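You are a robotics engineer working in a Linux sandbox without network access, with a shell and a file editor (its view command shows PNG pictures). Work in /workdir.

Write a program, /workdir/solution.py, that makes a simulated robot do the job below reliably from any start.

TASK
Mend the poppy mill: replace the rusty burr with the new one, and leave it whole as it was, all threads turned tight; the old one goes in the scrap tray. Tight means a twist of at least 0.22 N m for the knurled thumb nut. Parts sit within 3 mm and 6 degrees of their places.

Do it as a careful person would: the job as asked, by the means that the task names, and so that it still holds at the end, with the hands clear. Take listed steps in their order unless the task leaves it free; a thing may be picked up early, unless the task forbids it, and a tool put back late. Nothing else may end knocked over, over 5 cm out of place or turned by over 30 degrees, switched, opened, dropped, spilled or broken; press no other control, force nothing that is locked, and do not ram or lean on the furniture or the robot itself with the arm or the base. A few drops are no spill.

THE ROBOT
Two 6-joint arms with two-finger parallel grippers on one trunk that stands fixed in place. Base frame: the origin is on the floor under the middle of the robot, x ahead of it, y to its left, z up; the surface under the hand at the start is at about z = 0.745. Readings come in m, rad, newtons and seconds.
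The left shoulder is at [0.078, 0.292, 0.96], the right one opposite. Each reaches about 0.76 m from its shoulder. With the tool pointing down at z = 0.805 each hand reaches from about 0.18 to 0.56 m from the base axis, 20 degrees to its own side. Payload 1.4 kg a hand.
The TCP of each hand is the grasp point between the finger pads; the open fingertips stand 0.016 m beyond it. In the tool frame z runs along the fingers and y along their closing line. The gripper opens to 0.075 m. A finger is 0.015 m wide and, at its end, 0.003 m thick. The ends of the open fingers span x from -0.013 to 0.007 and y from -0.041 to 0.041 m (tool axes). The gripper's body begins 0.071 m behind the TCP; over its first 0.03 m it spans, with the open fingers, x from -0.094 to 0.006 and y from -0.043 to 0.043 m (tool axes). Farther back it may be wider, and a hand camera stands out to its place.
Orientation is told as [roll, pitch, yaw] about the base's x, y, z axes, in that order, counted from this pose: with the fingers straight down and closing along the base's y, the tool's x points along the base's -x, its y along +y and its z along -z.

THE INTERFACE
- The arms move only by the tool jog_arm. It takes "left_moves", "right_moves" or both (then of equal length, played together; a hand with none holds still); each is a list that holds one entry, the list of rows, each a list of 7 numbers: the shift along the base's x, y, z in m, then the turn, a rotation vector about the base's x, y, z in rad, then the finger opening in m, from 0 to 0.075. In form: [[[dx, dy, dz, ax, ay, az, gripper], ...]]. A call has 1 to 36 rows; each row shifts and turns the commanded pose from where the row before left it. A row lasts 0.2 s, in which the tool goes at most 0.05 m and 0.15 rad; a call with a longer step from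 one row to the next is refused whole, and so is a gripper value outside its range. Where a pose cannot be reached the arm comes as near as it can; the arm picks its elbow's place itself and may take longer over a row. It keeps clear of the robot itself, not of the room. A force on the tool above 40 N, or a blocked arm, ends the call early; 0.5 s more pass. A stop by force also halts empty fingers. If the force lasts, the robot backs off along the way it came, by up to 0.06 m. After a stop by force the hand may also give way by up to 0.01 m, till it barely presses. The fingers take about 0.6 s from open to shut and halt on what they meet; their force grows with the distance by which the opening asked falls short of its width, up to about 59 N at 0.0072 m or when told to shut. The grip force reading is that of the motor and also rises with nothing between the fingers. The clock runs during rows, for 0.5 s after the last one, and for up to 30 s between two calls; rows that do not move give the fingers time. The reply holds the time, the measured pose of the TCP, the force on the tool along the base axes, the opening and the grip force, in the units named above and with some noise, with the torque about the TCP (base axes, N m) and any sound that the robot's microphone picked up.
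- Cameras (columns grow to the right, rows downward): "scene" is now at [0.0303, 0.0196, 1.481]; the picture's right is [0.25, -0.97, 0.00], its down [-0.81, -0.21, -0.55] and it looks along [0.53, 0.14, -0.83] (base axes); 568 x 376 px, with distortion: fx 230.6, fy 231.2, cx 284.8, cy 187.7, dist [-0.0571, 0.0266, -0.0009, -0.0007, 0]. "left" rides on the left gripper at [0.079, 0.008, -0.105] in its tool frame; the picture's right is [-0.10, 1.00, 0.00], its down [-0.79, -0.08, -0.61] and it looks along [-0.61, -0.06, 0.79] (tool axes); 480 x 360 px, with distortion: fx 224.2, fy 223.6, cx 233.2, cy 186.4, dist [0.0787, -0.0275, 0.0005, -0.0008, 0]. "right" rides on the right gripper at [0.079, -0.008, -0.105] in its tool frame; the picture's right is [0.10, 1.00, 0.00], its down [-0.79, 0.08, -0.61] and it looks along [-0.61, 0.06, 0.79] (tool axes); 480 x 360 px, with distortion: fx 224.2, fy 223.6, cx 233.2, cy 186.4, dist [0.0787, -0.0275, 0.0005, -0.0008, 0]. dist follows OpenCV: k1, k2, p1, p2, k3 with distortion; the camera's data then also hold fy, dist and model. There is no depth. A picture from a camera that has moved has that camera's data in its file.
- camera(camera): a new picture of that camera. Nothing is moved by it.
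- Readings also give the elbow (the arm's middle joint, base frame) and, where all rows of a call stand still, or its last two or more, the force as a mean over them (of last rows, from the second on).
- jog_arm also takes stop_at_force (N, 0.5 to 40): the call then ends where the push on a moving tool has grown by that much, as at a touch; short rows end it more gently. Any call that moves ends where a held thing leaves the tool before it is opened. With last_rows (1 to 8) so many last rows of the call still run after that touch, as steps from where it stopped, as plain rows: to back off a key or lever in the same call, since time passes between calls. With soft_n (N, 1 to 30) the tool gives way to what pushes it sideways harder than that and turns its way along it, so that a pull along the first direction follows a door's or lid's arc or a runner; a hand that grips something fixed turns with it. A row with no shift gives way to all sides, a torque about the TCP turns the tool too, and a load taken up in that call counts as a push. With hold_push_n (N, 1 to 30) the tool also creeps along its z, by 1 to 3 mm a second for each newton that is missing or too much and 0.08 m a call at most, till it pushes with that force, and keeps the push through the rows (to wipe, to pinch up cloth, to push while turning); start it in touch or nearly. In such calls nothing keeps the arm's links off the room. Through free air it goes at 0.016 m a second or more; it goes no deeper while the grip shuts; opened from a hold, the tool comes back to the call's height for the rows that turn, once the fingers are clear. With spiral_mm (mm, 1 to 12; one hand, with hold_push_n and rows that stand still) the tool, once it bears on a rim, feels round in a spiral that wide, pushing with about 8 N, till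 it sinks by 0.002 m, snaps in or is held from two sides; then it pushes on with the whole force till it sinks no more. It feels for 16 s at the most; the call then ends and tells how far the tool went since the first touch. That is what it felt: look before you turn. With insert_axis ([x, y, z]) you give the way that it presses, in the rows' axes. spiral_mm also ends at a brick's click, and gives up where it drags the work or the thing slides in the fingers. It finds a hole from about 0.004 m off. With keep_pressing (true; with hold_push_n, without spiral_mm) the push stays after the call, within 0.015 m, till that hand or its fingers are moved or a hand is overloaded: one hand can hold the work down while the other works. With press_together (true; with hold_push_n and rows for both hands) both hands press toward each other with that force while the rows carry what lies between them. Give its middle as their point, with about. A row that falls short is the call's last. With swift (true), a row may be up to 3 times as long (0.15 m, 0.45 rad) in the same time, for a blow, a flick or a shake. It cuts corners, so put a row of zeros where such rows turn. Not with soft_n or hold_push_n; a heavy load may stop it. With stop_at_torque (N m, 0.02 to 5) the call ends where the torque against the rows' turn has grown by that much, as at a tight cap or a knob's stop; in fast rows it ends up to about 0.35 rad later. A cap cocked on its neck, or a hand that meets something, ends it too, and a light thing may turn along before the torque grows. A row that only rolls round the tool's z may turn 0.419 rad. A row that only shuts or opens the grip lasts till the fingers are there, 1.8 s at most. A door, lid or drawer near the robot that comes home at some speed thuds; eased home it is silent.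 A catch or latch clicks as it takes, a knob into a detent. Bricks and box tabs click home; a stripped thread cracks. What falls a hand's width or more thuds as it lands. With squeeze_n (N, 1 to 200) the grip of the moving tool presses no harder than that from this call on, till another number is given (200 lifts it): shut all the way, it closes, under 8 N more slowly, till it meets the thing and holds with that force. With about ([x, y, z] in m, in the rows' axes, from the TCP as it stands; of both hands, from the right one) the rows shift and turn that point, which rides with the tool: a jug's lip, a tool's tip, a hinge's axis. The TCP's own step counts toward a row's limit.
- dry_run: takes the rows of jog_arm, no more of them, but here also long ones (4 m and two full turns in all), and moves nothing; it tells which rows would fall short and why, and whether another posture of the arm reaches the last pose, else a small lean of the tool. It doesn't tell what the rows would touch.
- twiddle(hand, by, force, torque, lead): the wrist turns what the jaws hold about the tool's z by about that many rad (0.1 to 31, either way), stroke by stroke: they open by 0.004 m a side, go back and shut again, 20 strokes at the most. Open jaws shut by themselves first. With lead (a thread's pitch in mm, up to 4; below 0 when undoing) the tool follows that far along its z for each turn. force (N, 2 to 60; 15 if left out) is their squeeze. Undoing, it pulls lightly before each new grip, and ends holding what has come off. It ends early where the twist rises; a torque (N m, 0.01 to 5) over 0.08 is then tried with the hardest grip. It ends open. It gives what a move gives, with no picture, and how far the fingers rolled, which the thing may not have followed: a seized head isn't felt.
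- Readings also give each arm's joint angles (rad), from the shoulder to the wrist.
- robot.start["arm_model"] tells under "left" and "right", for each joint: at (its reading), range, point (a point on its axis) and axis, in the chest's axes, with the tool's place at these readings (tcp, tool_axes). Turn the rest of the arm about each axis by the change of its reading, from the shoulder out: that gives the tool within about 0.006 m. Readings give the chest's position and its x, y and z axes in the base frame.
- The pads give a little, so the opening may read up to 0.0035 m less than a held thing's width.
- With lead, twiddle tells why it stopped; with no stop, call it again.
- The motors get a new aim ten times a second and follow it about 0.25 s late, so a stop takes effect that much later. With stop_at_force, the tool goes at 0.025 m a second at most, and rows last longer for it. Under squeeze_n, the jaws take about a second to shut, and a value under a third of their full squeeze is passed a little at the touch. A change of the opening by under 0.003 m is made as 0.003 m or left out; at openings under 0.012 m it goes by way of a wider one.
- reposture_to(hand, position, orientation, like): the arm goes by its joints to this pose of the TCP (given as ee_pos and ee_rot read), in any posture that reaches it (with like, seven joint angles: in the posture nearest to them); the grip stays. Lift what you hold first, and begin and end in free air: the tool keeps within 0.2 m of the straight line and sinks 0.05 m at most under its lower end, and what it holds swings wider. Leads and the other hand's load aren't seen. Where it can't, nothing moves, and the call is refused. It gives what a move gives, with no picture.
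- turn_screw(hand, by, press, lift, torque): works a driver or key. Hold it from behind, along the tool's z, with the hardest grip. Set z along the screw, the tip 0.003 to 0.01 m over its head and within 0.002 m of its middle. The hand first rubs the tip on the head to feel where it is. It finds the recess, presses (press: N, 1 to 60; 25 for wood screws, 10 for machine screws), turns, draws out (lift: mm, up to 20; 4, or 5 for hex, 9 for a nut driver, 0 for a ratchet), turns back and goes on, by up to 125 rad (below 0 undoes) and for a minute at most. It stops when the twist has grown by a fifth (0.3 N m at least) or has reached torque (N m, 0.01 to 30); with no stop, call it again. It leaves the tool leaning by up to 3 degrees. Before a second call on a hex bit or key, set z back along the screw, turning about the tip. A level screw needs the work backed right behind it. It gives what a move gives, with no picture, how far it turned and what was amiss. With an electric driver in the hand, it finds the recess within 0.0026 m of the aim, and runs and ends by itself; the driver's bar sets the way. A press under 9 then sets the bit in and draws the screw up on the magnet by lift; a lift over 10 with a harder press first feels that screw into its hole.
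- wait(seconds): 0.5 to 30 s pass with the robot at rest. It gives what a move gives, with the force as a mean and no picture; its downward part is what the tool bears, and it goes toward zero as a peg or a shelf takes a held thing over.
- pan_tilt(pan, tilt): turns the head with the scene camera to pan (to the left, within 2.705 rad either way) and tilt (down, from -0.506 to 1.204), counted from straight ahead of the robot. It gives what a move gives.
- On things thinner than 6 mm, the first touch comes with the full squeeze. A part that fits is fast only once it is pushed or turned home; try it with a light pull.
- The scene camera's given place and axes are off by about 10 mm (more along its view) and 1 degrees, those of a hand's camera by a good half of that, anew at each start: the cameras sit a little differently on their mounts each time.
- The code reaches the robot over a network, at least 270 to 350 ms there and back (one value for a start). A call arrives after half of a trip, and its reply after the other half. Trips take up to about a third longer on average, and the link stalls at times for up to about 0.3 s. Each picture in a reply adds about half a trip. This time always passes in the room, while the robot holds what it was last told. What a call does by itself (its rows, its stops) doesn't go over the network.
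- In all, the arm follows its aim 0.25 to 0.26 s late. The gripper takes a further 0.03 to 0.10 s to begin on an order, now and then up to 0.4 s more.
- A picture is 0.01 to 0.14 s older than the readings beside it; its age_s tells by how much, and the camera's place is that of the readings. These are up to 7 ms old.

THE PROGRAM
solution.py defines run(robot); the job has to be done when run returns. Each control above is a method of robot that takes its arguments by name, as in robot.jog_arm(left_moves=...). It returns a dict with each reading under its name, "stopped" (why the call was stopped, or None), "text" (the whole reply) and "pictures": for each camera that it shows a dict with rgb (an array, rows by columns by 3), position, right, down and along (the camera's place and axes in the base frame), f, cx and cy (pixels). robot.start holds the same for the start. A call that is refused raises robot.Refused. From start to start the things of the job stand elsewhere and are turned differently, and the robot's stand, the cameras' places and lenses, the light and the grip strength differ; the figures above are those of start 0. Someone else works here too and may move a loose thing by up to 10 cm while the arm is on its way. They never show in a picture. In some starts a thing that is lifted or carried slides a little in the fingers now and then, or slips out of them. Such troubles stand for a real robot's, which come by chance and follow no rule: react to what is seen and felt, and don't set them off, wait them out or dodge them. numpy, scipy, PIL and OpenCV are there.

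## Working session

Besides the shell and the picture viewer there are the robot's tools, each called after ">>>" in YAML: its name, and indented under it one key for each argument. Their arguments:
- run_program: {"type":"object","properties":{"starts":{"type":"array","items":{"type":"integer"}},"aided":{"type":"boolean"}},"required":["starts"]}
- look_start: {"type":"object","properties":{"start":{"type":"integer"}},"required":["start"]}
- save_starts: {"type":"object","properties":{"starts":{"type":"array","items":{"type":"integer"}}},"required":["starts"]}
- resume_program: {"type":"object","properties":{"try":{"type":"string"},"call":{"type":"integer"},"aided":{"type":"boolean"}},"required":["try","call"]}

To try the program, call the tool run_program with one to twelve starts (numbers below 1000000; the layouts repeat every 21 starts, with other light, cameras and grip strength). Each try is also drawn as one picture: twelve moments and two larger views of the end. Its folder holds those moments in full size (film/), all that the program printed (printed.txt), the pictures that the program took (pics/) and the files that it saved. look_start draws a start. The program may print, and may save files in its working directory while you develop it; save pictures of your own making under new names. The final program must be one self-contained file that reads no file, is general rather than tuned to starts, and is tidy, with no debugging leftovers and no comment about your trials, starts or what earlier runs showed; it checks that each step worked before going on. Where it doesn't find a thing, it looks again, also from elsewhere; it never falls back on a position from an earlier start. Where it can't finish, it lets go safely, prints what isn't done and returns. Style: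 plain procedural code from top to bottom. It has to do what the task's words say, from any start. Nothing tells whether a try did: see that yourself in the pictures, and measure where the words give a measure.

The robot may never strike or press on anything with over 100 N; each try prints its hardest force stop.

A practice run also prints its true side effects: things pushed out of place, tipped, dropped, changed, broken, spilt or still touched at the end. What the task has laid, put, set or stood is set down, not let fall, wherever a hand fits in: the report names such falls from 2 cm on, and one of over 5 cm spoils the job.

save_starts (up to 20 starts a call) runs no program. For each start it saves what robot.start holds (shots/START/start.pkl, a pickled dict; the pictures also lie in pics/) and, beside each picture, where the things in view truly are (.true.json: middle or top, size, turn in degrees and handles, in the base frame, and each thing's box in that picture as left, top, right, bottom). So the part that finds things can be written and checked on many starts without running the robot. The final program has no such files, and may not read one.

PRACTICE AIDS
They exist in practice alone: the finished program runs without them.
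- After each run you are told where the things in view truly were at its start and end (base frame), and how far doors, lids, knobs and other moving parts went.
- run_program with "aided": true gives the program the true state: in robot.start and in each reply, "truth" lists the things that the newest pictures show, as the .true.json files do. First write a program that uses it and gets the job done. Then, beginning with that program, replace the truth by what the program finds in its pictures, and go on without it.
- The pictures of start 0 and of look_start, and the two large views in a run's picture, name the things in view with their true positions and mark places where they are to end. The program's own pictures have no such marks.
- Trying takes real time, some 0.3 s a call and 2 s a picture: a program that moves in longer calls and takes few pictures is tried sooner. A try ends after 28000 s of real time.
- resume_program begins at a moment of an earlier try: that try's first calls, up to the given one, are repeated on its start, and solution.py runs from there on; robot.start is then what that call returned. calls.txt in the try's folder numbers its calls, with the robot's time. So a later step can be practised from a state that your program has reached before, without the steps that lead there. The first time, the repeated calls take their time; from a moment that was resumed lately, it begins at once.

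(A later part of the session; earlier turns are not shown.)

```bash
cd /workdir && cat fingerba2.py cal1.py cal2.py && python tab.py
```

```text
from vis0 import *
from scipy.optimize import least_squares
from scipy.sparse import lil_matrix
from mont import mont
np.set_printoptions(precision=4,suppress=True,linewidth=150)
data,nom=pickle.load(open('fdata.pkl','rb'))
keys=sorted({(d[0],d[1]) for d in data}); L=lens(data[0][2])
V=np.array([[-0.0498,0,-0.0421],[-0.0302,0,-0.0174],[-0.0122,0,0.006],[-0.003,0,0.016],[0.006,0,0.016],[0.006,0.0025,0.016],[0.006,0.008,-0.012],[0.006,0.017,-0.035],[0.006,0.022,-0.048]])
segs=[(0,1,8),(1,2,8),(2,3,4),(3,4,3),(4,5,2),(5,6,9),(6,7,9),(7,8,5)]
idx=np.concatenate([[a]*n for a,b,n in segs]); fr=np.concatenate([(np.arange(n)+.5)/n for a,b,n in segs])
def pts(V,w,eps=0):
    P=V[idx]+(V[idx+1]-V[idx])*(fr+eps)[:,None]+[0,w/2,0]
    return np.r_[P,P*[1,-1,1]]
def proj(V,d,p,eps=0):
    A,c=nom[d[1]]; return project(L,(pts(V,d[3],eps)-c-p[:3])@(rot(p[3:])@A))
def normals(V,d,p):
    uv=proj(V,d,p); t=proj(V,d,p,0.01)-uv; t/=np.linalg.norm(t,axis=1)[:,None]
    n=np.c_[t[:,1],-t[:,0]]; n[len(idx):]*=-1
    return uv,n
pose={}
imgs=[d[2]['rgb'].astype(np.float32) for d in data]
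for d,im in zip(data,imgs):
    if d[3]<0.07: continue
    g=cv2.GaussianBlur(np.log(im.mean(2)+20),(0,0),2.0); G=np.dstack([cv2.Sobel(g,5,1,0),cv2.Sobel(g,5,0,1)])
    A,c=nom[d[1]]; uv,n=normals(V,d,np.zeros(6))
    T=np.stack(np.meshgrid(np.arange(-14,14.1,1),np.arange(-10,10.1,1),np.arange(-18,18.1,2)),-1).reshape(-1,3)*1e-3
    U=project(L,((pts(V,d[3])-c)@A)[None]-T[:,None])
    sc=np.clip((sample(G,U)*n).sum(2),-.2,.6).mean(1)
    pose[d[:2]]=np.r_[A@T[sc.argmax()],0,0,0]
free=[(0,0),(0,1),(1,0),(1,1),(2,0),(2,1),(3,0),(5,1),(6,0),(6,1),(7,0),(7,1),(8,0),(8,1)]
V0=V.copy()
for it,k in enumerate([5,3,2,2,2]):
    obs=[]
    for d,im in zip(data,imgs):
        uv,n=normals(V,d,pose[d[:2]]); off,st=find_edges(im,uv,n,k,np.tile([.6,.6,.5],(len(uv),1)))
        ok=(st>25)&(uv[:,1]<350)
        ok&=~((np.r_[idx,idx]==0)&(np.r_[fr,fr]<.5))
        if d[3]<0.01: ok&=np.r_[idx,idx]>=5
        obs.append((uv+n*off[:,None],n,ok))
    def unpack(x):
        W=V0.copy()
        for j,(a,b) in enumerate(free): W[a,b]+=x[j]
        return W,{k:x[len(free)+6*i:len(free)+6*i+6] for i,k in enumerate(keys)}
    def res(x):
        W,P=unpack(x)
        r=[((proj(W,d,P[d[:2]])-o[0])*o[1]).sum(1)*o[2]/0.25 for d,o in zip(data,obs)]
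        return np.concatenate(r+[x[:len(free)]/0.001]+[P[k]/[.01,.01,.01,.008,.008,.008] for k in keys])
    x=np.r_[[V[a,b]-V0[a,b] for a,b in free],np.concatenate([pose[k] for k in keys])]
    N=2*len(idx); sp=lil_matrix((N*len(data)+len(x),len(x)))
    for i,d in enumerate(data):
        j=len(free)+6*keys.index(d[:2]); sp[i*N:(i+1)*N,:len(free)]=1; sp[i*N:(i+1)*N,j:j+6]=1
    for j in range(len(x)): sp[N*len(data)+j,j]=1
    o=least_squares(res,x,jac_sparsity=sp,loss='soft_l1',x_scale=1e-3,max_nfev=40)
    V,pose=unpack(o.x); r=res(o.x)[:N*len(data)]*0.25
    print(it,np.median(abs(r[r!=0])),np.mean(r!=0))
print(V)
for h in nom:
    P=np.array([pose[k] for k in keys if k[1]==h]); print(h); print(np.c_[P[:,:3]@nom[h][0]*1000,np.degrees(P[:,3:])].round(1)); print('mean',P.mean(0),'std',P.std(0))
R=r.reshape(len(data),N); print(np.array([np.median(c[c!=0]) if (c!=0).any() else 0 for c in R.T]).round(2))
pickle.dump((V,pose),open('fing.pkl','wb'))
mont([show(imgs[i],[(proj(V,data[i],pose[data[i][:2]]),(0,255,0))],2,(0,140,480,340)) for i in (0,1,2,10,11,18,40,41)],'v/a.png',2,1)
from vis0 import *
from kin0 import *
import sys
from mont import mont
np.set_printoptions(precision=4,suppress=True,linewidth=170)
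_,nom=pickle.load(open('fdata.pkl','rb')); _,fp=pickle.load(open('fing.pkl','rb'))
A0,c0=nom['left']
G=dict(fr=68,fz=28,fp=1,fb=4,fq=1,br=27,b0=42,b1=54,hr=29,h1=104,hp=.7,hi=26.2,hb=23.8,nr=17.9,n0=132,n1=142,cr=8.8,c1=159,cp=2,lr=12)
GREEN=np.array([.7,-.7,0]); DARK=np.array([.6,.6,.5]); ANY=np.zeros(3); BRASS=np.array([-.6,-.3,.74])
def model(G):
    g=type('o',(),{k:v/1000 for k,v in G.items()})
    rings=[(g.fr,g.fz,g.fp,1,90,GREEN),(g.fr,g.fb,g.fq,-1,90,GREEN),(g.br,g.b0,0,-1,40,-GREEN),(g.hr,g.h1,g.hp,1,50,ANY),(g.nr,g.n0,0,-1,30,ANY),(g.nr,g.n1,0,1,30,ANY),(g.cr,g.c1,g.cp,1,24,DARK)]
    sides=[(g.fr,g.fb,g.fr,g.fz,6,GREEN),(g.br,g.b0,g.br,g.b1,4,ANY),(g.br,g.b1,g.br,.068,4,DARK),(g.hb,.074,g.hr,g.h1,10,ANY),(g.nr,g.n0,g.nr,g.n1,4,ANY),(g.cr,.1435,g.cr,g.c1-.002,5,DARK),(g.lr,.116,g.lr,.128,4,ANY)]
    solids=[(.004,.028,.068,.068,.065,.065),(.004,0.019,.068,.068,0,0),(0.019,.042,.018,.018,0,0),(.042,.068,.027,.027,0,0),(.068,.074,.024,.024,0,0),(.074,.104,.024,.029,.021,.026),(0.09,.116,.015,.015,0,0),(.116,.132,.012,.012,0,0),(.132,.142,.018,.018,0,0),(.142,.159,.009,.009,0,0)]
    return rings,sides,solids
def points(G,C):
    rings,sides,_=model(G); P=[];N=[];I=[];W=[];V=[]
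    for j,(r,z,rho,up,n,pol) in enumerate(rings):
        a=np.arange(n)*2*np.pi/n; rad=np.c_[np.cos(a),np.sin(a),0*a]; p=rad*(r-rho)+[0,0,z-up*rho]
        m=np.cross(np.c_[-np.sin(a),np.cos(a),0*a],C-p); m/=np.linalg.norm(m,axis=1)[:,None]
        m*=np.sign((m*(rad+[0,0,up])).sum(1))[:,None]
        P.append(p+m*rho); N.append(m); I+=[j]*n; W+=[pol]*n; V.append(((m*rad).sum(1)>0)&(m[:,2]*up>0))
    d=np.hypot(C[0],C[1]); a0=np.arctan2(C[1],C[0])
    for j,(r0,z0,r1,z1,n,pol) in enumerate(sides):
        k=(r1-r0)/(z1-z0); q=(r0+k*(C[2]-z0))/d
        for s in (1,-1):
            a=a0+s*np.arccos(np.clip(q,-1,1)); f=(np.arange(n)+1)/(n+1); r=r0+(r1-r0)*f
            P.append(np.c_[r*np.cos(a),r*np.sin(a),z0+(z1-z0)*f]); N.append(np.tile(np.array([np.cos(a),np.sin(a),-k])/np.hypot(1,k),(n,1))); I+=[100+j]*n; W+=[pol]*n; V.append(np.full(n,abs(q)<1))
    return np.concatenate(P),np.concatenate(N),np.array(I),np.array(W),np.concatenate(V)
def cam(d,x):
    R=rot(x[3:])@d['Rt']; return R@d['Am'],d['pt']+x[:3]+R@d['cm']-d['O']
def geo(d,x,G):
    L=d['L']; A,C=cam(d,x); P,N,I,W,V=points(G,C); uv=project(L,(P-C)@A)
    T=np.cross(N,C-P); t=project(L,(P+T*1e-3-C)@A)-uv; t/=np.linalg.norm(t,axis=1)[:,None]+1e-12; n=np.c_[t[:,1],-t[:,0]]
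    n*=np.sign(((project(L,(P+N*1e-3-C)@A)-uv)*n).sum(1))[:,None]
    ok=V&~hidden(P+N*0.0012,C,model(G)[2],0)&(uv[:,0]>3)&(uv[:,0]<476)&(uv[:,1]>3)&(uv[:,1]<356)
    ok&=sample(d['mask'],uv[None])[0]==0
    return uv,n,ok,I,W
def measure(d,G,k,only=None):
    uv,n,ok,I,W=geo(d,d['x'],G)
    o1,s1=find_edges(d['im'],uv,n,k); o2,s2=find_edges(d['im'],uv,n,k,W); p=np.abs(W).sum(1)>0
    off=np.where(p,o2,o1); ok&=np.where(p,s2,s1)>np.where(p,8,12)
    if only is not None: ok&=np.isin(I,only)
    d['o']=(uv+n*off[:,None],n,ok,I)
def res(d,x,G):
    A,C=cam(d,x); o=d['o']; return ((project(d['L'],(points(G,C)[0]-C)@A)-o[0])*o[1]).sum(1)[o[2]]
def jac(d,G):
    r=res(d,d['x'],G); return r,np.array([(res(d,d['x']+e*1e-5,G)-r)/1e-5 for e in np.eye(6)]).T
def step(d,G,c,pr):
    for _ in range(3):
        r,J=jac(d,G); w=1/(1+(r/c)**2)/0.4**2
        d['H']=J.T@(J*w[:,None]); d['x']=d['x']-np.linalg.solve(d['H']+np.diag(pr**-2),J.T@(w*r)+(d['x']-d['x0'])/pr**2)
def tilt_search(d,G):
    g=cv2.GaussianBlur(d['im'],(0,0),1.2); gx,gy=cv2.Sobel(g,5,1,0)/8,cv2.Sobel(g,5,0,1)/8
    uv,n,ok,I,W=geo(d,d['x'],G); ok&=~np.isin(I,[0,1,100]); A,C=cam(d,d['x']); P=points(G,C)[0][ok]; c=np.array([0,0,.025]); best=[]
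    for a in np.arange(-.16,.161,.008):
        B=np.arange(-.16,.161,.008); U=np.array([project(d['L'],((P-c)@rot([a,b,0]).T+c-C)@A) for b in B])
        v=sample(gx,U)*n[ok,:1]+sample(gy,U)*n[ok,1:]; m=np.where(np.abs(W[ok]).sum(1)>0,(v*W[ok]).sum(2),np.linalg.norm(v,axis=2))
        s=np.clip(m,-5,12).mean(1); best.append((s.max(),a,B[s.argmax()]))
    _,a,b=max(best); R=rot([a,b,0]).T; t=d['pt']+d['x'][:3]-d['O']
    d['x']=np.r_[R@(t-c)+c+d['O']-d['pt'],rotvec(R@rot(d['x'][3:]))]
def load(s,run):
    am,ch,M,log=pickle.load(open(f'runs/{run}_start{s}/log.pkl','rb')); a=arm({'arm_model':am,'chest position':ch},'left')
    pm=fp[(s,'left')]; Am=rot(pm[3:])@A0; cm=c0+pm[:3]; D=[]; q=a['at']
    for l in log:
        p=l['pic']; L=lens(p); Rt=axes(p)@A0.T; pt=np.array(l['r']['left_ee_pos']); qr=np.array(l['r']['left_joint angles'])[J6]
        D.append(dict(im=p['rgb'].astype(np.float32),L=L,Rt=Rt,pt=pt,Am=Am,cm=cm,O=np.r_[M[:2],.745],mask=hand_mask(L,Am,cm,0.075),x=np.zeros(6),x0=np.zeros(6),q=ik(a,pt,Rt,qr)[0],qr=qr,qc=ik(a,l['cp'],l['cR'],qr)[0],a=a,r=l['r'],cc=Rt.T@(p['position']-pt)))
    return D
if __name__=='__main__':
    DD={s:load(s,'006') for s in (0,7)}
    for D in DD.values():
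        for d in D:
            pr=np.array([.003,.003,.004,.02,.02,.01])
            for k in (25,12,6,3): measure(d,G,k,[0,1,100]); step(d,G,k/4,pr)
            tilt_search(d,G)
            for k in (3,3,2,2): measure(d,G,k); step(d,G,k/4,pr*[4,4,4,4,4,1])
    ALL=sum(DD.values(),[]); free=[k for k in G if k not in('fr','n1','b0')]; G0=dict(G)
    for it in range(5):
        H=np.eye(len(free))/0.7**2; b=np.array([G[k]-G0[k] for k in free])/0.7**2
        for d in ALL:
            measure(d,G,2); step(d,G,.4,np.array([.012,.012,.02,.08,.08,.01])); r,J=jac(d,G); w=1/(1+(r/.4)**2)/.4**2
            K=np.array([(res(d,d['x'],{**G,k:G[k]+.01})-r)/.01 for k in free]).T
            B=K.T@(J*w[:,None]); Hi=np.linalg.inv(d['H']+np.diag([1e4]*3+[100,100,1e4]))
            H+=K.T@(K*w[:,None])-B@Hi@B.T; b+=K.T@(w*r)
        for k,v in zip(free,np.linalg.solve(H,b)): G[k]-=0.6*v
        print({k:round(float(v),2) for k,v in G.items()})
    r=np.concatenate([res(d,d['x'],G) for d in ALL]); I=np.concatenate([d['o'][3][d['o'][2]] for d in ALL])
    print([(int(j),int((I==j).sum()),float(np.median(abs(r[I==j])).round(2))) for j in np.unique(I)])
    pickle.dump((G,{s:[{k:v for k,v in d.items() if k not in('im','mask')} for d in D] for s,D in DD.items()}),open('cal1.pkl','wb'))
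    ims=[]
    for d in ALL[::7][:12]:
        uv,n,ok,I,W=geo(d,d['x'],G); u=int(np.clip(np.median(uv[:,0]),80,400)); v=int(np.clip(np.median(uv[:,1]),80,280))
        ims.append(show(d['im'],[(uv[ok],(0,255,255))],3,(u-80,v-80,u+80,v+80),True))
    mont(ims,'v/a.png',4,1)
from vis0 import *
from kin0 import *
from scipy.optimize import least_squares
np.set_printoptions(precision=2,suppress=True,linewidth=170)
G,DD=pickle.load(open('cal1.pkl','rb'))
for s,D in DD.items():
    a=D[0]['a']
    def resid(x,mode):
        out=[]
        for d in D:
            p,R,J=fk(a,d['q']); dq=x[:6].copy()
            if mode>=1:
                dq+=x[8:14]*(J[:3].T@[0,0,-1.])*[0,1,1,1,1,1]+x[14:20]*(J[3:].T@np.cross(R@[-.04,0,-.12],[0,0,-1.]))
            if mode>=2: dq+=x[20:26]*np.clip((d['qc']-d['q'])/0.004,-1,1)
            p1,R1,_=fk(a,d['q']+dq); p1=p1+np.r_[x[6:8],x[26]]+(R1@x[27:30] if mode>=3 else 0)
            if mode>=3: R1=R1@rot(x[30:33])
            pm=d['pt']+d['x'][:3]; Rm=rot(d['x'][3:])@d['Rt']
            w=rotvec(Rm@R1.T); Z=rot([0,0,-w[2]]); pm=Z@(pm-d['O'])+d['O']
            out.append(np.r_[(pm-p1)*1000,np.degrees(w[:2])])
        return np.array(out)
    for mode in (0,1,2,3):
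        o=least_squares(lambda x:np.r_[(resid(x,mode)/[.5,.5,.5,.2,.2]).ravel(),x/np.r_[[.05]*6,.01,.01,[.1]*12,[.01]*6,.003,[.005]*3,[.03]*3]],np.zeros(33),loss='soft_l1',x_scale=.01)
        r=resid(o.x,mode); print(s,mode,'mad',np.median(abs(r),0)*1.5,'\n   dq',np.degrees(o.x[:6]),o.x[[6,7,26]]*1000,'g',o.x[8:20],'bl',np.degrees(o.x[20:26]),o.x[27:30]*1000,np.degrees(o.x[30:33]))
    print(np.c_[r,[np.r_[d['x'][:3]*1000,np.degrees(d['x'][3:5])] for d in D],[(d['qc']-d['q'])*1000 for d in D]].round(1)[:24])
--- 0 [0.2778, 0.1849, 1.0211] [0.3974, -0.2975, 0.8837] [0.251, 0.988] [0.0001, 0.0, 0.9598]
    poppy mill foot [0.441, 0.165, 0.821] [0.136, 0.136, 0.152] -83.0 [0.745, 0.897]
    new burr [0.528, 0.369, 0.757] [0.054, 0.054, 0.012] -105.0 [0.751, 0.763]
    dark runner [0.441, 0.165, 0.809] [0.054, 0.051, 0.02] -83.0 [0.799, 0.819]
    brass hopper [0.441, 0.165, 0.837] [0.058, 0.055, 0.047] -83.0 [0.813, 0.86]
    mill crank [0.445, 0.131, 0.868] [0.097, 0.03, 0.049] -83.0 [0.844, 0.893]
    thrust collar [0.441, 0.165, 0.867] [0.024, 0.024, 0.012] -83.0 [0.861, 0.873]
    knurled thumb nut [0.441, 0.165, 0.88] [0.036, 0.034, 0.014] -83.0 [0.873, 0.887]
    axle cap [0.441, 0.165, 0.896] [0.018, 0.018, 0.016] -83.0 [0.888, 0.904]
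    rusty burr [0.441, 0.165, 0.793] [0.054, 0.054, 0.012] -83.0 [0.787, 0.799]
    serviette [0.544, -0.363, 0.766] None None None
    scrap tray [0.543, -0.088, 0.756] [0.11, 0.11, 0.022] -113.0 [0.745, 0.767]
    spares board [0.528, 0.369, 0.75] [0.11, 0.11, 0.01] -105.0 [0.745, 0.755]
--- 1 [0.3193, 0.2309, 1.021] [0.3974, -0.3004, 0.8837] [0.429, 1.049] [-0.0001, 0.0001, 0.9601]
    poppy mill foot [0.456, 0.171, 0.821] [0.136, 0.136, 0.152] -109.0 [0.745, 0.897]
    new burr [0.5, 0.398, 0.757] [0.054, 0.054, 0.012] -30.0 [0.751, 0.763]
    dark runner [0.456, 0.171, 0.809] [0.054, 0.051, 0.02] -109.0 [0.799, 0.819]
    brass hopper [0.456, 0.171, 0.837] [0.058, 0.055, 0.047] -109.0 [0.813, 0.86]
    mill crank [0.445, 0.14, 0.868] [0.097, 0.03, 0.049] -109.0 [0.844, 0.893]
    thrust collar [0.456, 0.171, 0.867] [0.024, 0.024, 0.012] -109.0 [0.861, 0.873]
    knurled thumb nut [0.456, 0.171, 0.88] [0.036, 0.034, 0.014] -109.0 [0.873, 0.887]
    axle cap [0.456, 0.171, 0.896] [0.018, 0.018, 0.016] -109.0 [0.888, 0.904]
    rusty burr [0.456, 0.171, 0.793] [0.054, 0.054, 0.012] -109.0 [0.787, 0.799]
    serviette [0.544, -0.363, 0.766] None None None
    scrap tray [0.504, -0.092, 0.756] [0.11, 0.11, 0.022] -102.0 [0.745, 0.767]
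    spares board [0.527, 0.38, 0.75] [0.11, 0.11, 0.01] -79.0 [0.745, 0.755]
--- 2 [0.2748, 0.1902, 1.021] [0.3979, -0.2992, 0.8842] [0.037, 1.121] [0.0001, -0.0002, 0.9599]
    poppy mill foot [0.309, 0.133, 0.821] [0.136, 0.136, 0.152] -77.0 [0.745, 0.897]
    new burr [0.524, 0.298, 0.757] [0.054, 0.054, 0.012] -91.0 [0.751, 0.763]
    dark runner [0.309, 0.132, 0.809] [0.054, 0.051, 0.02] -77.0 [0.799, 0.819]
    brass hopper [0.309, 0.132, 0.837] [0.058, 0.055, 0.047] -77.0 [0.813, 0.86]
    mill crank [0.317, 0.1, 0.868] [0.097, 0.03, 0.049] -77.0 [0.844, 0.893]
    knurled thumb nut [0.309, 0.133, 0.88] [0.036, 0.034, 0.014] -77.0 [0.873, 0.887]
    axle cap [0.309, 0.133, 0.896] [0.018, 0.018, 0.016] -77.0 [0.888, 0.904]
    rusty burr [0.309, 0.132, 0.793] [0.054, 0.054, 0.012] -77.0 [0.787, 0.799]
    serviette [0.544, -0.413, 0.766] None None None
    scrap tray [0.498, -0.144, 0.756] [0.11, 0.11, 0.022] -95.0 [0.745, 0.767]
    spares board [0.524, 0.298, 0.75] [0.11, 0.11, 0.01] -91.0 [0.745, 0.755]
--- 3 [0.3033, 0.2516, 1.0209] [0.3977, -0.3043, 0.8842] [0.204, 0.949] [-0.0001, -0.0, 0.9601]
    poppy mill foot [0.486, 0.23, 0.821] [0.136, 0.136, 0.152] -114.0 [0.745, 0.897]
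    new burr [0.553, 0.46, 0.757] [0.054, 0.054, 0.012] 147.0 [0.751, 0.763]
    dark runner [0.486, 0.23, 0.809] [0.054, 0.051, 0.02] -114.0 [0.799, 0.819]
    brass hopper [0.486, 0.23, 0.837] [0.058, 0.055, 0.047] -114.0 [0.813, 0.86]
    mill crank [0.473, 0.199, 0.868] [0.097, 0.03, 0.049] -114.0 [0.844, 0.893]
    thrust collar [0.486, 0.23, 0.867] [0.024, 0.024, 0.012] -114.0 [0.861, 0.873]
< truncated lines 225-241 >
...11, 0.022] -77.0 [0.745, 0.767]
    spares board [0.52, 0.3, 0.75] [0.11, 0.11, 0.01] -89.0 [0.745, 0.755]
    blue shorts [0.589, 0.625, 0.78] None None None
--- 5 [0.2869, 0.1668, 1.0217] [0.2687, -0.0688, 1.0209] [0.202, 0.935] [-0.0, 0.0001, 0.96]
    poppy mill foot [0.504, 0.134, 0.821] [0.136, 0.136, 0.152] -103.0 [0.745, 0.897]
    new burr [0.534, 0.31, 0.757] [0.054, 0.054, 0.012] -107.0 [0.751, 0.763]
    dark runner [0.504, 0.134, 0.809] [0.054, 0.051, 0.02] -103.0 [0.799, 0.819]
    brass hopper [0.504, 0.134, 0.837] [0.058, 0.055, 0.047] -103.0 [0.813, 0.86]
    mill crank [0.497, 0.101, 0.868] [0.097, 0.03, 0.049] -103.0 [0.844, 0.893]
    thrust collar [0.504, 0.134, 0.867] [0.024, 0.024, 0.012] -103.0 [0.861, 0.873]
    knurled thumb nut [0.504, 0.134, 0.88] [0.036, 0.034, 0.014] -103.0 [0.873, 0.887]
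    axle cap [0.504, 0.134, 0.896] [0.018, 0.018, 0.016] -103.0 [0.888, 0.904]
    rusty burr [0.504, 0.134, 0.793] [0.054, 0.054, 0.012] -103.0 [0.787, 0.799]
    scrap tray [0.536, -0.087, 0.756] [0.11, 0.11, 0.022] -65.0 [0.745, 0.767]
    spares board [0.534, 0.31, 0.75] [0.11, 0.11, 0.01] -107.0 [0.745, 0.755]
--- 6 [0.2173, 0.5066, 1.0223] [0.2637, -0.0645, 1.0211] [0.187, 0.967] [-0.0001, 0.0002, 0.96]
    poppy mill foot [0.473, 0.162, 0.821] [0.136, 0.136, 0.152] -121.0 [0.745, 0.897]
    new burr [0.507, 0.335, 0.757] [0.054, 0.054, 0.012] 135.0 [0.751, 0.763]
    dark runner [0.473, 0.162, 0.809] [0.054, 0.051, 0.02] -121.0 [0.799, 0.819]
    brass hopper [0.473, 0.162, 0.837] [0.058, 0.055, 0.047] -121.0 [0.813, 0.86]
    mill crank [0.456, 0.134, 0.868] [0.097, 0.03, 0.049] -121.0 [0.844, 0.893]
    thrust collar [0.473, 0.162, 0.867] [0.024, 0.024, 0.012] -121.0 [0.861, 0.873]
    knurled thumb nut [0.473, 0.162, 0.88] [0.036, 0.034, 0.014] -121.0 [0.873, 0.887]
    axle cap [0.473, 0.162, 0.896] [0.018, 0.018, 0.016] -121.0 [0.888, 0.904]
    rusty burr [0.473, 0.162, 0.793] [0.054, 0.054, 0.012] -121.0 [0.787, 0.799]
    scrap tray [0.501, -0.065, 0.756] [0.11, 0.11, 0.022] -74.0 [0.745, 0.767]
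--- 7 [0.2907, 0.1695, 1.0207] [0.259, -0.0866, 1.0214] [0.12, 1.051] [-0.0, -0.0, 0.9599]
    poppy mill foot [0.38, 0.061, 0.821] [0.136, 0.136, 0.152] -102.0 [0.745, 0.897]
    new burr [0.552, 0.265, 0.757] [0.054, 0.054, 0.012] 34.0 [0.751, 0.763]
    dark runner [0.38, 0.061, 0.809] [0.054, 0.051, 0.02] -102.0 [0.799, 0.819]
    brass hopper [0.38, 0.061, 0.837] [0.058, 0.055, 0.047] -102.0 [0.813, 0.86]
    mill crank [0.373, 0.029, 0.868] [0.097, 0.03, 0.049] -102.0 [0.844, 0.893]
    thrust collar [0.38, 0.061, 0.867] [0.024, 0.024, 0.012] -102.0 [0.861, 0.873]
    knurled thumb nut [0.38, 0.061, 0.88] [0.036, 0.034, 0.014] -102.0 [0.873, 0.887]
    axle cap [0.38, 0.061, 0.896] [0.018, 0.018, 0.016] -102.0 [0.888, 0.904]
    rusty burr [0.38, 0.061, 0.793] [0.054, 0.054, 0.012] -102.0 [0.787, 0.799]
    spares board [0.528, 0.271, 0.75] [0.11, 0.11, 0.01] -113.0 [0.745, 0.755]
    scrap tray [0.545, -0.127, 0.756] [0.11, 0.11, 0.022] -98.0 [0.745, 0.767]
--- 8 [0.2689, 0.4503, 1.0183] [0.2996, -0.1471, 1.0212] [0.262, 0.935] [0.0, -0.0001, 0.9599]
    poppy mill foot [0.45, 0.021, 0.821] [0.136, 0.136, 0.152] -88.0 [0.745, 0.897]
    new burr [0.527, 0.227, 0.757] [0.054, 0.054, 0.012] -109.0 [0.751, 0.763]
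    dark runner [0.45, 0.021, 0.809] [0.054, 0.051, 0.02] -88.0 [0.799, 0.819]
    brass hopper [0.45, 0.021, 0.837] [0.058, 0.055, 0.047] -88.0 [0.813, 0.86]
    mill crank [0.451, -0.012, 0.868] [0.097, 0.03, 0.049] -88.0 [0.844, 0.893]
    thrust collar [0.45, 0.021, 0.867] [0.024, 0.024, 0.012] -88.0 [0.861, 0.873]
    knurled thumb nut [0.45, 0.021, 0.88] [0.036, 0.034, 0.014] -88.0 [0.873, 0.887]
    axle cap [0.45, 0.021, 0.896] [0.018, 0.018, 0.016] -88.0 [0.888, 0.904]
    rusty burr [0.45, 0.021, 0.793] [0.054, 0.054, 0.012] -88.0 [0.787, 0.799]
    scrap tray [0.526, -0.201, 0.756] [0.11, 0.11, 0.022] -115.0 [0.745, 0.767]
    blue shorts [0.589, 0.575, 0.78] None None None
    spares board [0.527, 0.227, 0.75] [0.11, 0.11, 0.01] -109.0 [0.745, 0.755]
--- 9 [0.2626, 0.4596, 1.0182] [0.2986, -0.1568, 1.0234] [-0.188, 0.86] [-0.0001, -0.0001, 0.96]
    poppy mill foot [0.469, 0.048, 0.821] [0.136, 0.136, 0.152] -73.0 [0.745, 0.897]
    new burr [0.52, 0.298, 0.757] [0.054, 0.054, 0.012] -109.0 [0.751, 0.763]
    dark runner [0.469, 0.048, 0.809] [0.054, 0.051, 0.02] -73.0 [0.799, 0.819]
    brass hopper [0.469, 0.048, 0.837] [0.058, 0.055, 0.047] -73.0 [0.813, 0.86]
    mill crank [0.479, 0.016, 0.868] [0.097, 0.03, 0.049] -73.0 [0.844, 0.893]
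    thrust collar [0.469, 0.048, 0.867] [0.024, 0.024, 0.012] -73.0 [0.861, 0.873]
    knurled thumb nut [0.469, 0.048, 0.88] [0.036, 0.034, 0.014] -73.0 [0.873, 0.887]
    axle cap [0.469, 0.048, 0.896] [0.018, 0.018, 0.016] -73.0 [0.888, 0.904]
    rusty burr [0.469, 0.048, 0.793] [0.054, 0.054, 0.012] -73.0 [0.787, 0.799]
    scrap tray [0.564, -0.206, 0.756] [0.11, 0.11, 0.022] -71.0 [0.745, 0.767]
    spares board [0.52, 0.298, 0.75] [0.11, 0.11, 0.01] -109.0 [0.745, 0.755]
    blue shorts [0.589, 0.575, 0.78] None None None
--- 10 [0.236, 0.4892, 1.0189] [0.2594, -0.0859, 1.0213] [0.166, 0.962] [0.0001, 0.0, 0.9598]
    poppy mill foot [0.479, 0.128, 0.821] [0.136, 0.136, 0.152] -87.0 [0.745, 0.897]
    new burr [0.593, 0.325, 0.757] [0.054, 0.054, 0.012] -95.0 [0.751, 0.763]
    dark runner [0.479, 0.128, 0.809] [0.054, 0.051, 0.02] -87.0 [0.799, 0.819]
    brass hopper [0.479, 0.128, 0.837] [0.058, 0.055, 0.047] -87.0 [0.813, 0.86]
    mill crank [0.481, 0.095, 0.868] [0.097, 0.03, 0.049] -87.0 [0.844, 0.893]
    thrust collar [0.479, 0.128, 0.867] [0.024, 0.024, 0.012] -87.0 [0.861, 0.873]
    knurled thumb nut [0.479, 0.128, 0.88] [0.036, 0.034, 0.014] -87.0 [0.873, 0.887]
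    axle cap [0.479, 0.128, 0.896] [0.018, 0.018, 0.016] -87.0 [0.888, 0.904]
    rusty burr [0.479, 0.128, 0.793] [0.054, 0.054, 0.012] -87.0 [0.787, 0.799]
--- 11 [0.2727, 0.1958, 1.0208] [0.2557, -0.096, 1.0216] [0.106, 0.993] [-0.0002, 0.0, 0.9599]
    poppy mill foot [0.453, 0.112, 0.821] [0.136, 0.136, 0.152] -26.0 [0.745, 0.897]
    new burr [0.549, 0.317, 0.757] [0.054, 0.054, 0.012] -103.0 [0.751, 0.763]
    dark runner [0.453, 0.112, 0.809] [0.054, 0.051, 0.02] -26.0 [0.799, 0.819]
    brass hopper [0.453, 0.112, 0.837] [0.058, 0.055, 0.047] -26.0 [0.813, 0.86]
    mill crank [0.483, 0.097, 0.868] [0.097, 0.03, 0.049] -26.0 [0.844, 0.893]
    thrust collar [0.453, 0.112, 0.867] [0.024, 0.024, 0.012] -26.0 [0.861, 0.873]
    knurled thumb nut [0.453, 0.112, 0.88] [0.036, 0.034, 0.014] -26.0 [0.873, 0.887]
    axle cap [0.453, 0.112, 0.896] [0.018, 0.018, 0.016] -26.0 [0.888, 0.904]
    rusty burr [0.453, 0.112, 0.793] [0.054, 0.054, 0.012] -26.0 [0.787, 0.799]
    spares board [0.549, 0.317, 0.75] [0.11, 0.11, 0.01] -103.0 [0.745, 0.755]
    scrap tray [0.582, -0.133, 0.756] [0.11, 0.11, 0.022] -67.0 [0.745, 0.767]
--- 12 [0.2666, 0.0655, 1.0214] [0.313, -0.24, 1.0209] [-0.11, 1.012] [0.0001, 0.0, 0.9599]
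    poppy mill foot [0.44, -0.034, 0.821] [0.136, 0.136, 0.152] -52.0 [0.745, 0.897]
    new burr [0.54, 0.156, 0.757] [0.054, 0.054, 0.012] -119.0 [0.751, 0.763]
    dark runner [0.44, -0.034, 0.809] [0.054, 0.051, 0.02] -52.0 [0.799, 0.819]
    brass hopper [0.44, -0.034, 0.837] [0.058, 0.055, 0.047] -52.0 [0.813, 0.86]
    mill crank [0.461, -0.06, 0.868] [0.097, 0.03, 0.049] -52.0 [0.844, 0.893]
    thrust collar [0.44, -0.034, 0.867] [0.024, 0.024, 0.012] -52.0 [0.861, 0.873]
    knurled thumb nut [0.44, -0.034, 0.88] [0.036, 0.034, 0.014] -52.0 [0.873, 0.887]
    axle cap [0.44, -0.034, 0.896] [0.018, 0.018, 0.016] -52.0 [0.888, 0.904]
    rusty burr [0.44, -0.034, 0.793] [0.054, 0.054, 0.012] -52.0 [0.787, 0.799]
    scrap tray [0.558, -0.236, 0.756] [0.11, 0.11, 0.022] -73.0 [0.745, 0.767]
    spares board [0.527, 0.182, 0.75] [0.11, 0.11, 0.01] -99.0 [0.745, 0.755]
    serviette [0.544, -0.513, 0.766] None None None
--- 13 [0.3035, 0.3032, 1.0216] [0.3972, -0.3033, 0.8842] [0.222, 0.99] [0.0001, -0.0, 0.9599]
    poppy mill foot [0.439, 0.184, 0.821] [0.136, 0.136, 0.152] -108.0 [0.745, 0.897]
    new burr [0.601, 0.443, 0.757] [0.054, 0.054, 0.012] -92.0 [0.751, 0.763]
    dark runner [0.439, 0.184, 0.809] [0.054, 0.051, 0.02] -108.0 [0.799, 0.819]
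    brass hopper [0.439, 0.184, 0.837] [0.058, 0.055, 0.047] -108.0 [0.813, 0.86]
    mill crank [0.428, 0.152, 0.868] [0.097, 0.03, 0.049] -108.0 [0.844, 0.893]
    knurled thumb nut [0.439, 0.184, 0.88] [0.036, 0.034, 0.014] -108.0 [0.873, 0.887]
    axle cap [0.439, 0.184, 0.896] [0.018, 0.018, 0.016] -108.0 [0.888, 0.904]
    rusty burr [0.439, 0.184, 0.793] [0.054, 0.054, 0.012] -108.0 [0.787, 0.799]
    serviette [0.594, -0.313, 0.766] None None None
    scrap tray [0.605, -0.048, 0.756] [0.11, 0.11, 0.022] -88.0 [0.745, 0.767]
    spares board [0.601, 0.443, 0.75] [0.11, 0.11, 0.01] -92.0 [0.745, 0.755]
--- 14 [0.3185, 0.283, 1.0205] [0.2662, -0.061, 1.021] [0.302, 0.944] [-0.0001, 0.0001, 0.96]
    poppy mill foot [0.49, 0.184, 0.821] [0.136, 0.136, 0.152] -61.0 [0.745, 0.897]
    new burr [0.492, 0.394, 0.757] [0.054, 0.054, 0.012] -36.0 [0.751, 0.763]
    dark runner [0.49, 0.184, 0.809] [0.054, 0.051, 0.02] -61.0 [0.799, 0.819]
    brass hopper [0.49, 0.184, 0.837] [0.058, 0.055, 0.047] -61.0 [0.813, 0.86]
    mill crank [0.506, 0.155, 0.868] [0.097, 0.03, 0.049] -61.0 [0.844, 0.893]
    thrust collar [0.49, 0.184, 0.867] [0.024, 0.024, 0.012] -61.0 [0.861, 0.873]
    knurled thumb nut [0.49, 0.184, 0.88] [0.036, 0.034, 0.014] -61.0 [0.873, 0.887]
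    axle cap [0.49, 0.184, 0.896] [0.018, 0.018, 0.016] -61.0 [0.888, 0.904]
    rusty burr [0.49, 0.184, 0.793] [0.054, 0.054, 0.012] -61.0 [0.787, 0.799]
    spares board [0.517, 0.388, 0.75] [0.11, 0.11, 0.01] -88.0 [0.745, 0.755]
    scrap tray [0.543, -0.052, 0.756] [0.11, 0.11, 0.022] -106.0 [0.745, 0.767]
    serviette [0.544, -0.313, 0.766] None None None
--- 15 [0.2533, 0.4714, 1.0174] [0.2575, -0.0922, 1.0209] [0.194, 0.981] [-0.0001, -0.0001, 0.9599]
    poppy mill foot [0.47, 0.065, 0.821] [0.136, 0.136, 0.152] -33.0 [0.745, 0.897]
    new burr [0.503, 0.317, 0.757] [0.054, 0.054, 0.012] 102.0 [0.751, 0.763]
    dark runner [0.47, 0.065, 0.809] [0.054, 0.051, 0.02] -33.0 [0.799, 0.819]
    brass hopper [0.47, 0.065, 0.837] [0.058, 0.055, 0.047] -33.0 [0.813, 0.86]
    mill crank [0.498, 0.046, 0.868] [0.097, 0.03, 0.049] -33.0 [0.844, 0.893]
    thrust collar [0.47, 0.065, 0.867] [0.024, 0.024, 0.012] -33.0 [0.861, 0.873]
    knurled thumb nut [0.47, 0.065, 0.88] [0.036, 0.034, 0.014] -33.0 [0.873, 0.887]
    axle cap [0.47, 0.065, 0.896] [0.018, 0.018, 0.016] -33.0 [0.888, 0.904]
    rusty burr [0.47, 0.065, 0.793] [0.054, 0.054, 0.012] -33.0 [0.787, 0.799]
    scrap tray [0.544, -0.132, 0.756] [0.11, 0.11, 0.022] -89.0 [0.745, 0.767]
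    spares board [0.52, 0.341, 0.75] [0.11, 0.11, 0.01] -80.0 [0.745, 0.755]
    blue shorts [0.589, 0.625, 0.78] None None None
--- 16 [0.276, 0.1866, 1.0205] [0.3969, -0.3009, 0.8844] [0.433, 0.906] [-0.0001, 0.0, 0.9599]
    poppy mill foot [0.453, 0.112, 0.821] [0.136, 0.136, 0.152] -82.0 [0.745, 0.897]
    new burr [0.519, 0.317, 0.757] [0.054, 0.054, 0.012] 3.0 [0.751, 0.763]
    dark runner [0.453, 0.112, 0.809] [0.054, 0.051, 0.02] -82.0 [0.799, 0.819]
    brass hopper [0.453, 0.112, 0.837] [0.058, 0.055, 0.047] -82.0 [0.813, 0.86]
    mill crank [0.457, 0.079, 0.868] [0.097, 0.03, 0.049] -82.0 [0.844, 0.893]
    thrust collar [0.453, 0.112, 0.867] [0.024, 0.024, 0.012] -82.0 [0.861, 0.873]
    knurled thumb nut [0.453, 0.112, 0.88] [0.036, 0.034, 0.014] -82.0 [0.873, 0.887]
    axle cap [0.453, 0.112, 0.896] [0.018, 0.018, 0.016] -82.0 [0.888, 0.904]
    rusty burr [0.453, 0.112, 0.793] [0.054, 0.054, 0.012] -82.0 [0.787, 0.799]
    serviette [0.544, -0.413, 0.766] None None None
    scrap tray [0.5, -0.057, 0.756] [0.11, 0.11, 0.022] -77.0 [0.745, 0.767]
    spares board [0.517, 0.33, 0.75] [0.11, 0.11, 0.01] -100.0 [0.745, 0.755]
--- 17 [0.289, 0.2653, 1.0202] [0.3974, -0.3018, 0.884] [0.342, 0.798] [0.0003, -0.0, 0.9601]
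    poppy mill foot [0.522, 0.173, 0.821] [0.136, 0.136, 0.152] -101.0 [0.745, 0.897]
    new burr [0.563, 0.379, 0.757] [0.054, 0.054, 0.012] -42.0 [0.751, 0.763]
    dark runner [0.522, 0.173, 0.809] [0.054, 0.051, 0.02] -101.0 [0.799, 0.819]
    brass hopper [0.522, 0.173, 0.837] [0.058, 0.055, 0.047] -101.0 [0.813, 0.86]
    mill crank [0.516, 0.14, 0.868] [0.097, 0.03, 0.049] -101.0 [0.844, 0.893]
    thrust collar [0.522, 0.173, 0.867] [0.024, 0.024, 0.012] -101.0 [0.861, 0.873]
    knurled thumb nut [0.522, 0.173, 0.88] [0.036, 0.034, 0.014] -101.0 [0.873, 0.887]
    axle cap [0.522, 0.173, 0.896] [0.018, 0.018, 0.016] -101.0 [0.888, 0.904]
    rusty burr [0.522, 0.173, 0.793] [0.054, 0.054, 0.012] -101.0 [0.787, 0.799]
    serviette [0.594, -0.363, 0.766] None None None
    scrap tray [0.564, -0.051, 0.756] [0.11, 0.11, 0.022] -115.0 [0.745, 0.767]
    spares board [0.576, 0.382, 0.75] [0.11, 0.11, 0.01] -58.0 [0.745, 0.755]
--- 18 [0.2982, 0.2618, 1.0203] [0.3974, -0.302, 0.8838] [0.347, 0.97] [-0.0001, -0.0002, 0.9599]
    poppy mill foot [0.442, 0.155, 0.821] [0.136, 0.136, 0.152] -100.0 [0.745, 0.897]
    new burr [0.526, 0.353, 0.757] [0.054, 0.054, 0.012] -96.0 [0.751, 0.763]
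    dark runner [0.442, 0.154, 0.809] [0.054, 0.051, 0.02] -100.0 [0.799, 0.819]
    brass hopper [0.442, 0.154, 0.837] [0.058, 0.055, 0.047] -100.0 [0.813, 0.86]
    mill crank [0.436, 0.122, 0.868] [0.097, 0.03, 0.049] -100.0 [0.844, 0.893]
    knurled thumb nut [0.442, 0.155, 0.88] [0.036, 0.034, 0.014] -100.0 [0.873, 0.887]
    axle cap [0.442, 0.155, 0.896] [0.018, 0.018, 0.016] -100.0 [0.888, 0.904]
    rusty burr [0.442, 0.154, 0.793] [0.054, 0.054, 0.012] -100.0 [0.787, 0.799]
    serviette [0.544, -0.363, 0.766] None None None
    scrap tray [0.51, -0.009, 0.756] [0.11, 0.11, 0.022] -84.0 [0.745, 0.767]
    spares board [0.523, 0.33, 0.75] [0.11, 0.11, 0.01] -95.0 [0.745, 0.755]
--- 19 [0.2728, 0.1951, 1.0207] [0.3975, -0.3036, 0.8839] [0.188, 0.976] [0.0002, 0.0001, 0.9599]
    poppy mill foot [0.466, 0.15, 0.821] [0.136, 0.136, 0.152] -126.0 [0.745, 0.897]
    dark runner [0.466, 0.15, 0.809] [0.054, 0.051, 0.02] -126.0 [0.799, 0.819]
    brass hopper [0.466, 0.15, 0.837] [0.058, 0.055, 0.047] -126.0 [0.813, 0.86]
    mill crank [0.446, 0.123, 0.868] [0.097, 0.03, 0.049] -126.0 [0.844, 0.893]
    thrust collar [0.466, 0.15, 0.867] [0.024, 0.024, 0.012] -126.0 [0.861, 0.873]
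    knurled thumb nut [0.466, 0.15, 0.88] [0.036, 0.034, 0.014] -126.0 [0.873, 0.887]
    axle cap [0.466, 0.15, 0.896] [0.018, 0.018, 0.016] -126.0 [0.888, 0.904]
    rusty burr [0.466, 0.15, 0.793] [0.054, 0.054, 0.012] -126.0 [0.787, 0.799]
    serviette [0.544, -0.363, 0.766] None None None
    scrap tray [0.533, -0.072, 0.756] [0.11, 0.11, 0.022] -78.0 [0.745, 0.767]
    spares board [0.552, 0.376, 0.75] [0.11, 0.11, 0.01] -95.0 [0.745, 0.755]
```

```bash
cd /workdir && ls runs/005_start0 | head -50 | tr '\n' ' '; cat mont.py; python -c "
from mont import mont
import cv2
ims=[cv2.rotate(cv2.imread(f'runs/005_start0/{n}.png'),cv2.ROTATE_180) for n in ('a1','a3','a5','a7','b1','b3')]
mont(ims,'v/a.png',3,1)
"
```

```text
a1.pkl a1.png a2.pkl a2.png a3.pkl a3.png a4.pkl a4.png a5.pkl a5.png a6.pkl a6.png a7.pkl a7.png b1.pkl b1.png b2.pkl b2.png b3.pkl b3.png calls.txt film film.png g1.pkl g1.png g2.pkl g2.png g3.pkl g3.png g4.pkl g4.png g5.pkl g5.png g6.pkl g6.png pics printed.txt solution.py import sys,cv2,numpy as np
def mont(files,out,cols=3,scale=1.0,crop=None,label=True):
    ims=[]
    for f in files:
        im=cv2.imread(f) if isinstance(f,str) else f
        if crop: im=im[crop[1]:crop[3],crop[0]:crop[2]]
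        im=cv2.resize(im,None,fx=scale,fy=scale,interpolation=cv2.INTER_CUBIC)
        if label and isinstance(f,str): cv2.putText(im,f[-32:],(2,12),0,0.4,(0,255,255),1)
        ims.append(im)
    h=max(i.shape[0] for i in ims);w=max(i.shape[1] for i in ims)
    rows=(len(ims)+cols-1)//cols
    M=np.zeros((rows*h,cols*w,3),np.uint8)
    for k,i in enumerate(ims):
        M[k//cols*h:k//cols*h+i.shape[0],k%cols*w:k%cols*w+i.shape[1]]=i
    cv2.imwrite(out,M)
if __name__=='__main__':
    mont(sys.argv[4:],sys.argv[1],int(sys.argv[2]),float(sys.argv[3]))
```

View /workdir/v/a.png

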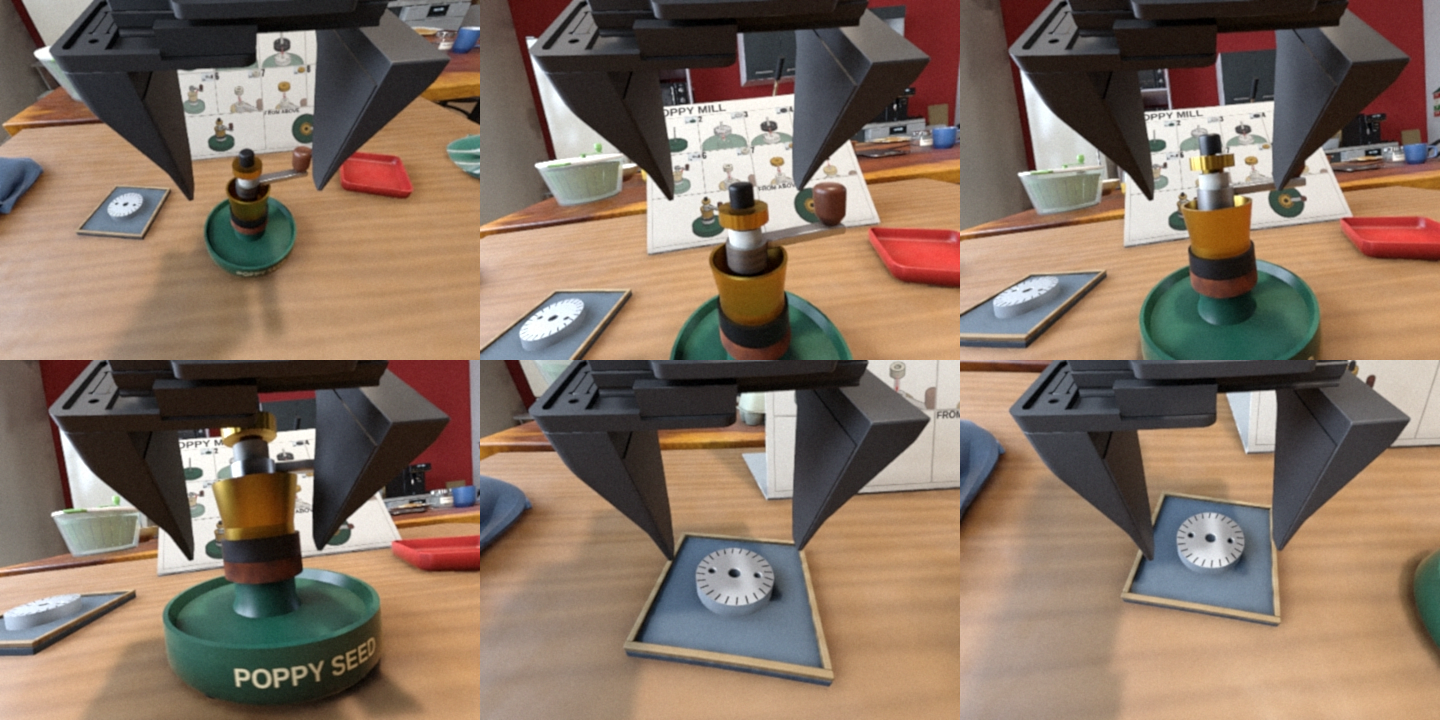

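View /workdir/start0/pics/000_scene.png

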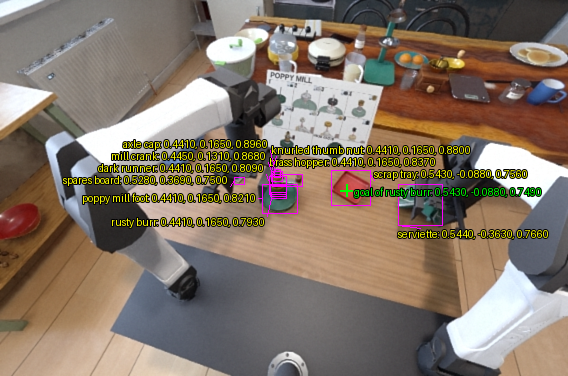

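```bash
cd /workdir && sed -i 's/^    print(np.c_\[r.*$//' cal2.py && python cal2.py; cat solution.py | head -40; python -c "
import pickle,numpy as np
np.set_printoptions(precision=4,suppress=True,linewidth=150)
from kin0 import *
s=pickle.load(open('shots/0/start.pkl','rb'))
for h in ('left','right'):
    a=arm(s,h); print(a['range'].T, a['at'])
print(a['axis'],a['point'],a['tcp'])
"
```

```text
0 0 mad [1.1  1.52 0.83 0.28 0.34] 
   dq [-0.83 -0.42  2.94 -0.35 -1.52 -1.84] [ 7.52 -1.48 11.21] g [0. 0. 0. 0. 0. 0. 0. 0. 0. 0. 0. 0.] bl [0. 0. 0. 0. 0. 0.] [0. 0. 0.] [0. 0. 0.]
0 1 mad [0.84 1.38 0.66 0.28 0.24] 
   dq [-1.03 -5.02  3.81  0.88 -1.54 -1.92] [13.26 -4.83  1.42] g [-0.    0.13 -0.04  0.24  0.17  0.    0.    0.01  0.07  0.19  0.09 -0.  ] bl [0. 0. 0. 0. 0. 0.] [0. 0. 0.] [0. 0. 0.]
0 2 mad [0.47 1.23 0.45 0.3  0.23] 
   dq [-0.78 -3.87  2.74  0.97 -1.54 -2.1 ] [11.53 -2.36  1.97] g [-0.    0.11 -0.02  0.22  0.31  0.01 -0.    0.02  0.07  0.26  0.29 -0.01] bl [-0.14 -0.07  0.   -0.05 -0.05  0.04] [0. 0. 0.] [0. 0. 0.]
0 3 mad [0.25 0.52 0.37 0.12 0.1 ] 
   dq [-0.7  -1.77  1.37  1.31 -1.4  -1.79] [ 9.5  -1.33  2.99] g [-0.    0.06  0.01  0.06  0.03  0.02 -0.    0.06  0.04  0.04 -0.03 -0.02] bl [-0.16 -0.08  0.   -0.03 -0.07 -0.09] [ 1.47  0.18 -1.83] [ 0.28 -0.27  0.56]
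7 0 mad [1.31 1.17 0.5  0.15 0.21] 
   dq [ 0.17 -0.29  1.24 -2.41 -0.16  0.78] [-4.69  1.97  4.94] g [0. 0. 0. 0. 0. 0. 0. 0. 0. 0. 0. 0.] bl [0. 0. 0. 0. 0. 0.] [0. 0. 0.] [0. 0. 0.]
7 1 mad [0.63 0.76 0.39 0.11 0.24] 
   dq [-0.06 -3.68  2.44 -1.72 -0.14  0.86] [-0.8  -2.67 -1.09] g [ 0.    0.09 -0.04  0.22  0.44  0.02  0.   -0.02  0.17  0.09  0.44 -0.02] bl [0. 0. 0. 0. 0. 0.] [0. 0. 0.] [0. 0. 0.]
7 2 mad [0.69 0.75 0.4  0.1  0.26] 
   dq [-0.07 -3.58  2.3  -1.73 -0.14  0.82] [-0.85 -2.8  -1.06] g [ 0.    0.09 -0.03  0.22  0.44  0.01 -0.   -0.02  0.18  0.09  0.44 -0.01] bl [-0.   -0.09 -0.04 -0.01 -0.    0.03] [0. 0. 0.] [0. 0. 0.]
7 3 mad [0.54 0.94 0.38 0.1  0.14] 
   dq [ 0.05 -2.95  1.83 -1.51  0.01  0.37] [-0.97 -2.03 -2.48] g [-0.    0.08 -0.03  0.12  0.05  0.01 -0.    0.04  0.09 -0.   -0.04 -0.01] bl [ 0.   -0.08 -0.05 -0.02 -0.05  0.01] [ 1.06 -0.33 -1.4 ] [ 0.29  0.07 -0.1 ]
import sys,os
sys.path.insert(0,'/workdir')
from lib0 import *
from kin0 import *
def run(robot):
    init(robot); h='left'; a=arm(robot.start,h); log=[]
    M=np.array([t['centre'] for t in robot.start['truth'] if t['name']=='poppy mill foot'][0]) if isinstance(robot.start['truth'],list) else None
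    rng=np.random.default_rng(1); q=a['at']
    base=np.arctan2(M[1]-0.3,M[0]-0.06)
    def rec(r,pic):
        if pic: r2=robot.camera(camera=h)
        log.append(dict(cp=S[h]['p'].copy(),cR=S[h]['R'].copy(),r={k:v for k,v in r.items() if k not in('truth',)},pic=r2['pictures'][h] if pic else None))
    move(h,[0.30,M[1],0.96],[0,-0.2,0],hold=2)
    for yaw in np.r_[np.linspace(0,1.7,6),np.linspace(1.5,-1.7,12),np.linspace(-1.4,0,4)]:
        for k in range(200):
            p=np.r_[M[:2]+rng.uniform(-.05,.05,2),rng.uniform(0.935,0.96)]; rpy=[rng.uniform(-.1,.1),rng.uniform(-.5,.2),base+yaw]
            q1,ok=ik(a,p,rpy2R(rpy),q)
            if ok and q1[3]<1.45: break
        else: continue
        q=q1; rec(move(h,p,rpy,hold=3),True)
        d=rng.normal(size=3); d*=0.006/np.linalg.norm(d); d[2]=-abs(d[2])
        rec(move(h,p+d,rpy,hold=3),True)
    pickle.dump((robot.start['arm_model'],robot.start['chest position'],M,log),open('log.pkl','wb'))
[[-2.5831 -1.5359  0.0349 -1.5359  0.0349 -2.0595]
 [ 3.0194  2.0595  3.0543  1.5359  3.1067  2.0595]] [0.4072 0.0567 1.6026 1.4748 1.5595 0.4063]
[[-2.5831 -1.5359  0.0349 -1.5359  0.0349 -2.0595]
 [ 3.0194  2.0595  3.0543  1.5359  3.1067  2.0595]] [ 0.0047  0.4646  1.6341  1.0378  1.5624 -0.01  ]
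[[ 0.      0.      1.    ]
 [-0.0048  1.      0.    ]
 [-0.0048  1.      0.    ]
 [-0.0048  1.      0.    ]
 [-1.     -0.0048 -0.0051]
 [ 0.0051  0.0083 -1.    ]] [[ 0.0601 -0.3     0.9189]
 [ 0.0801 -0.2999  0.9598]
 [ 0.1984 -0.2993  1.1958]
 [ 0.4403 -0.2982  1.1242]
 [ 0.4801 -0.298   1.0504]
 [ 0.4408 -0.2979  1.0149]] [ 0.3975 -0.2974  0.8837]
```

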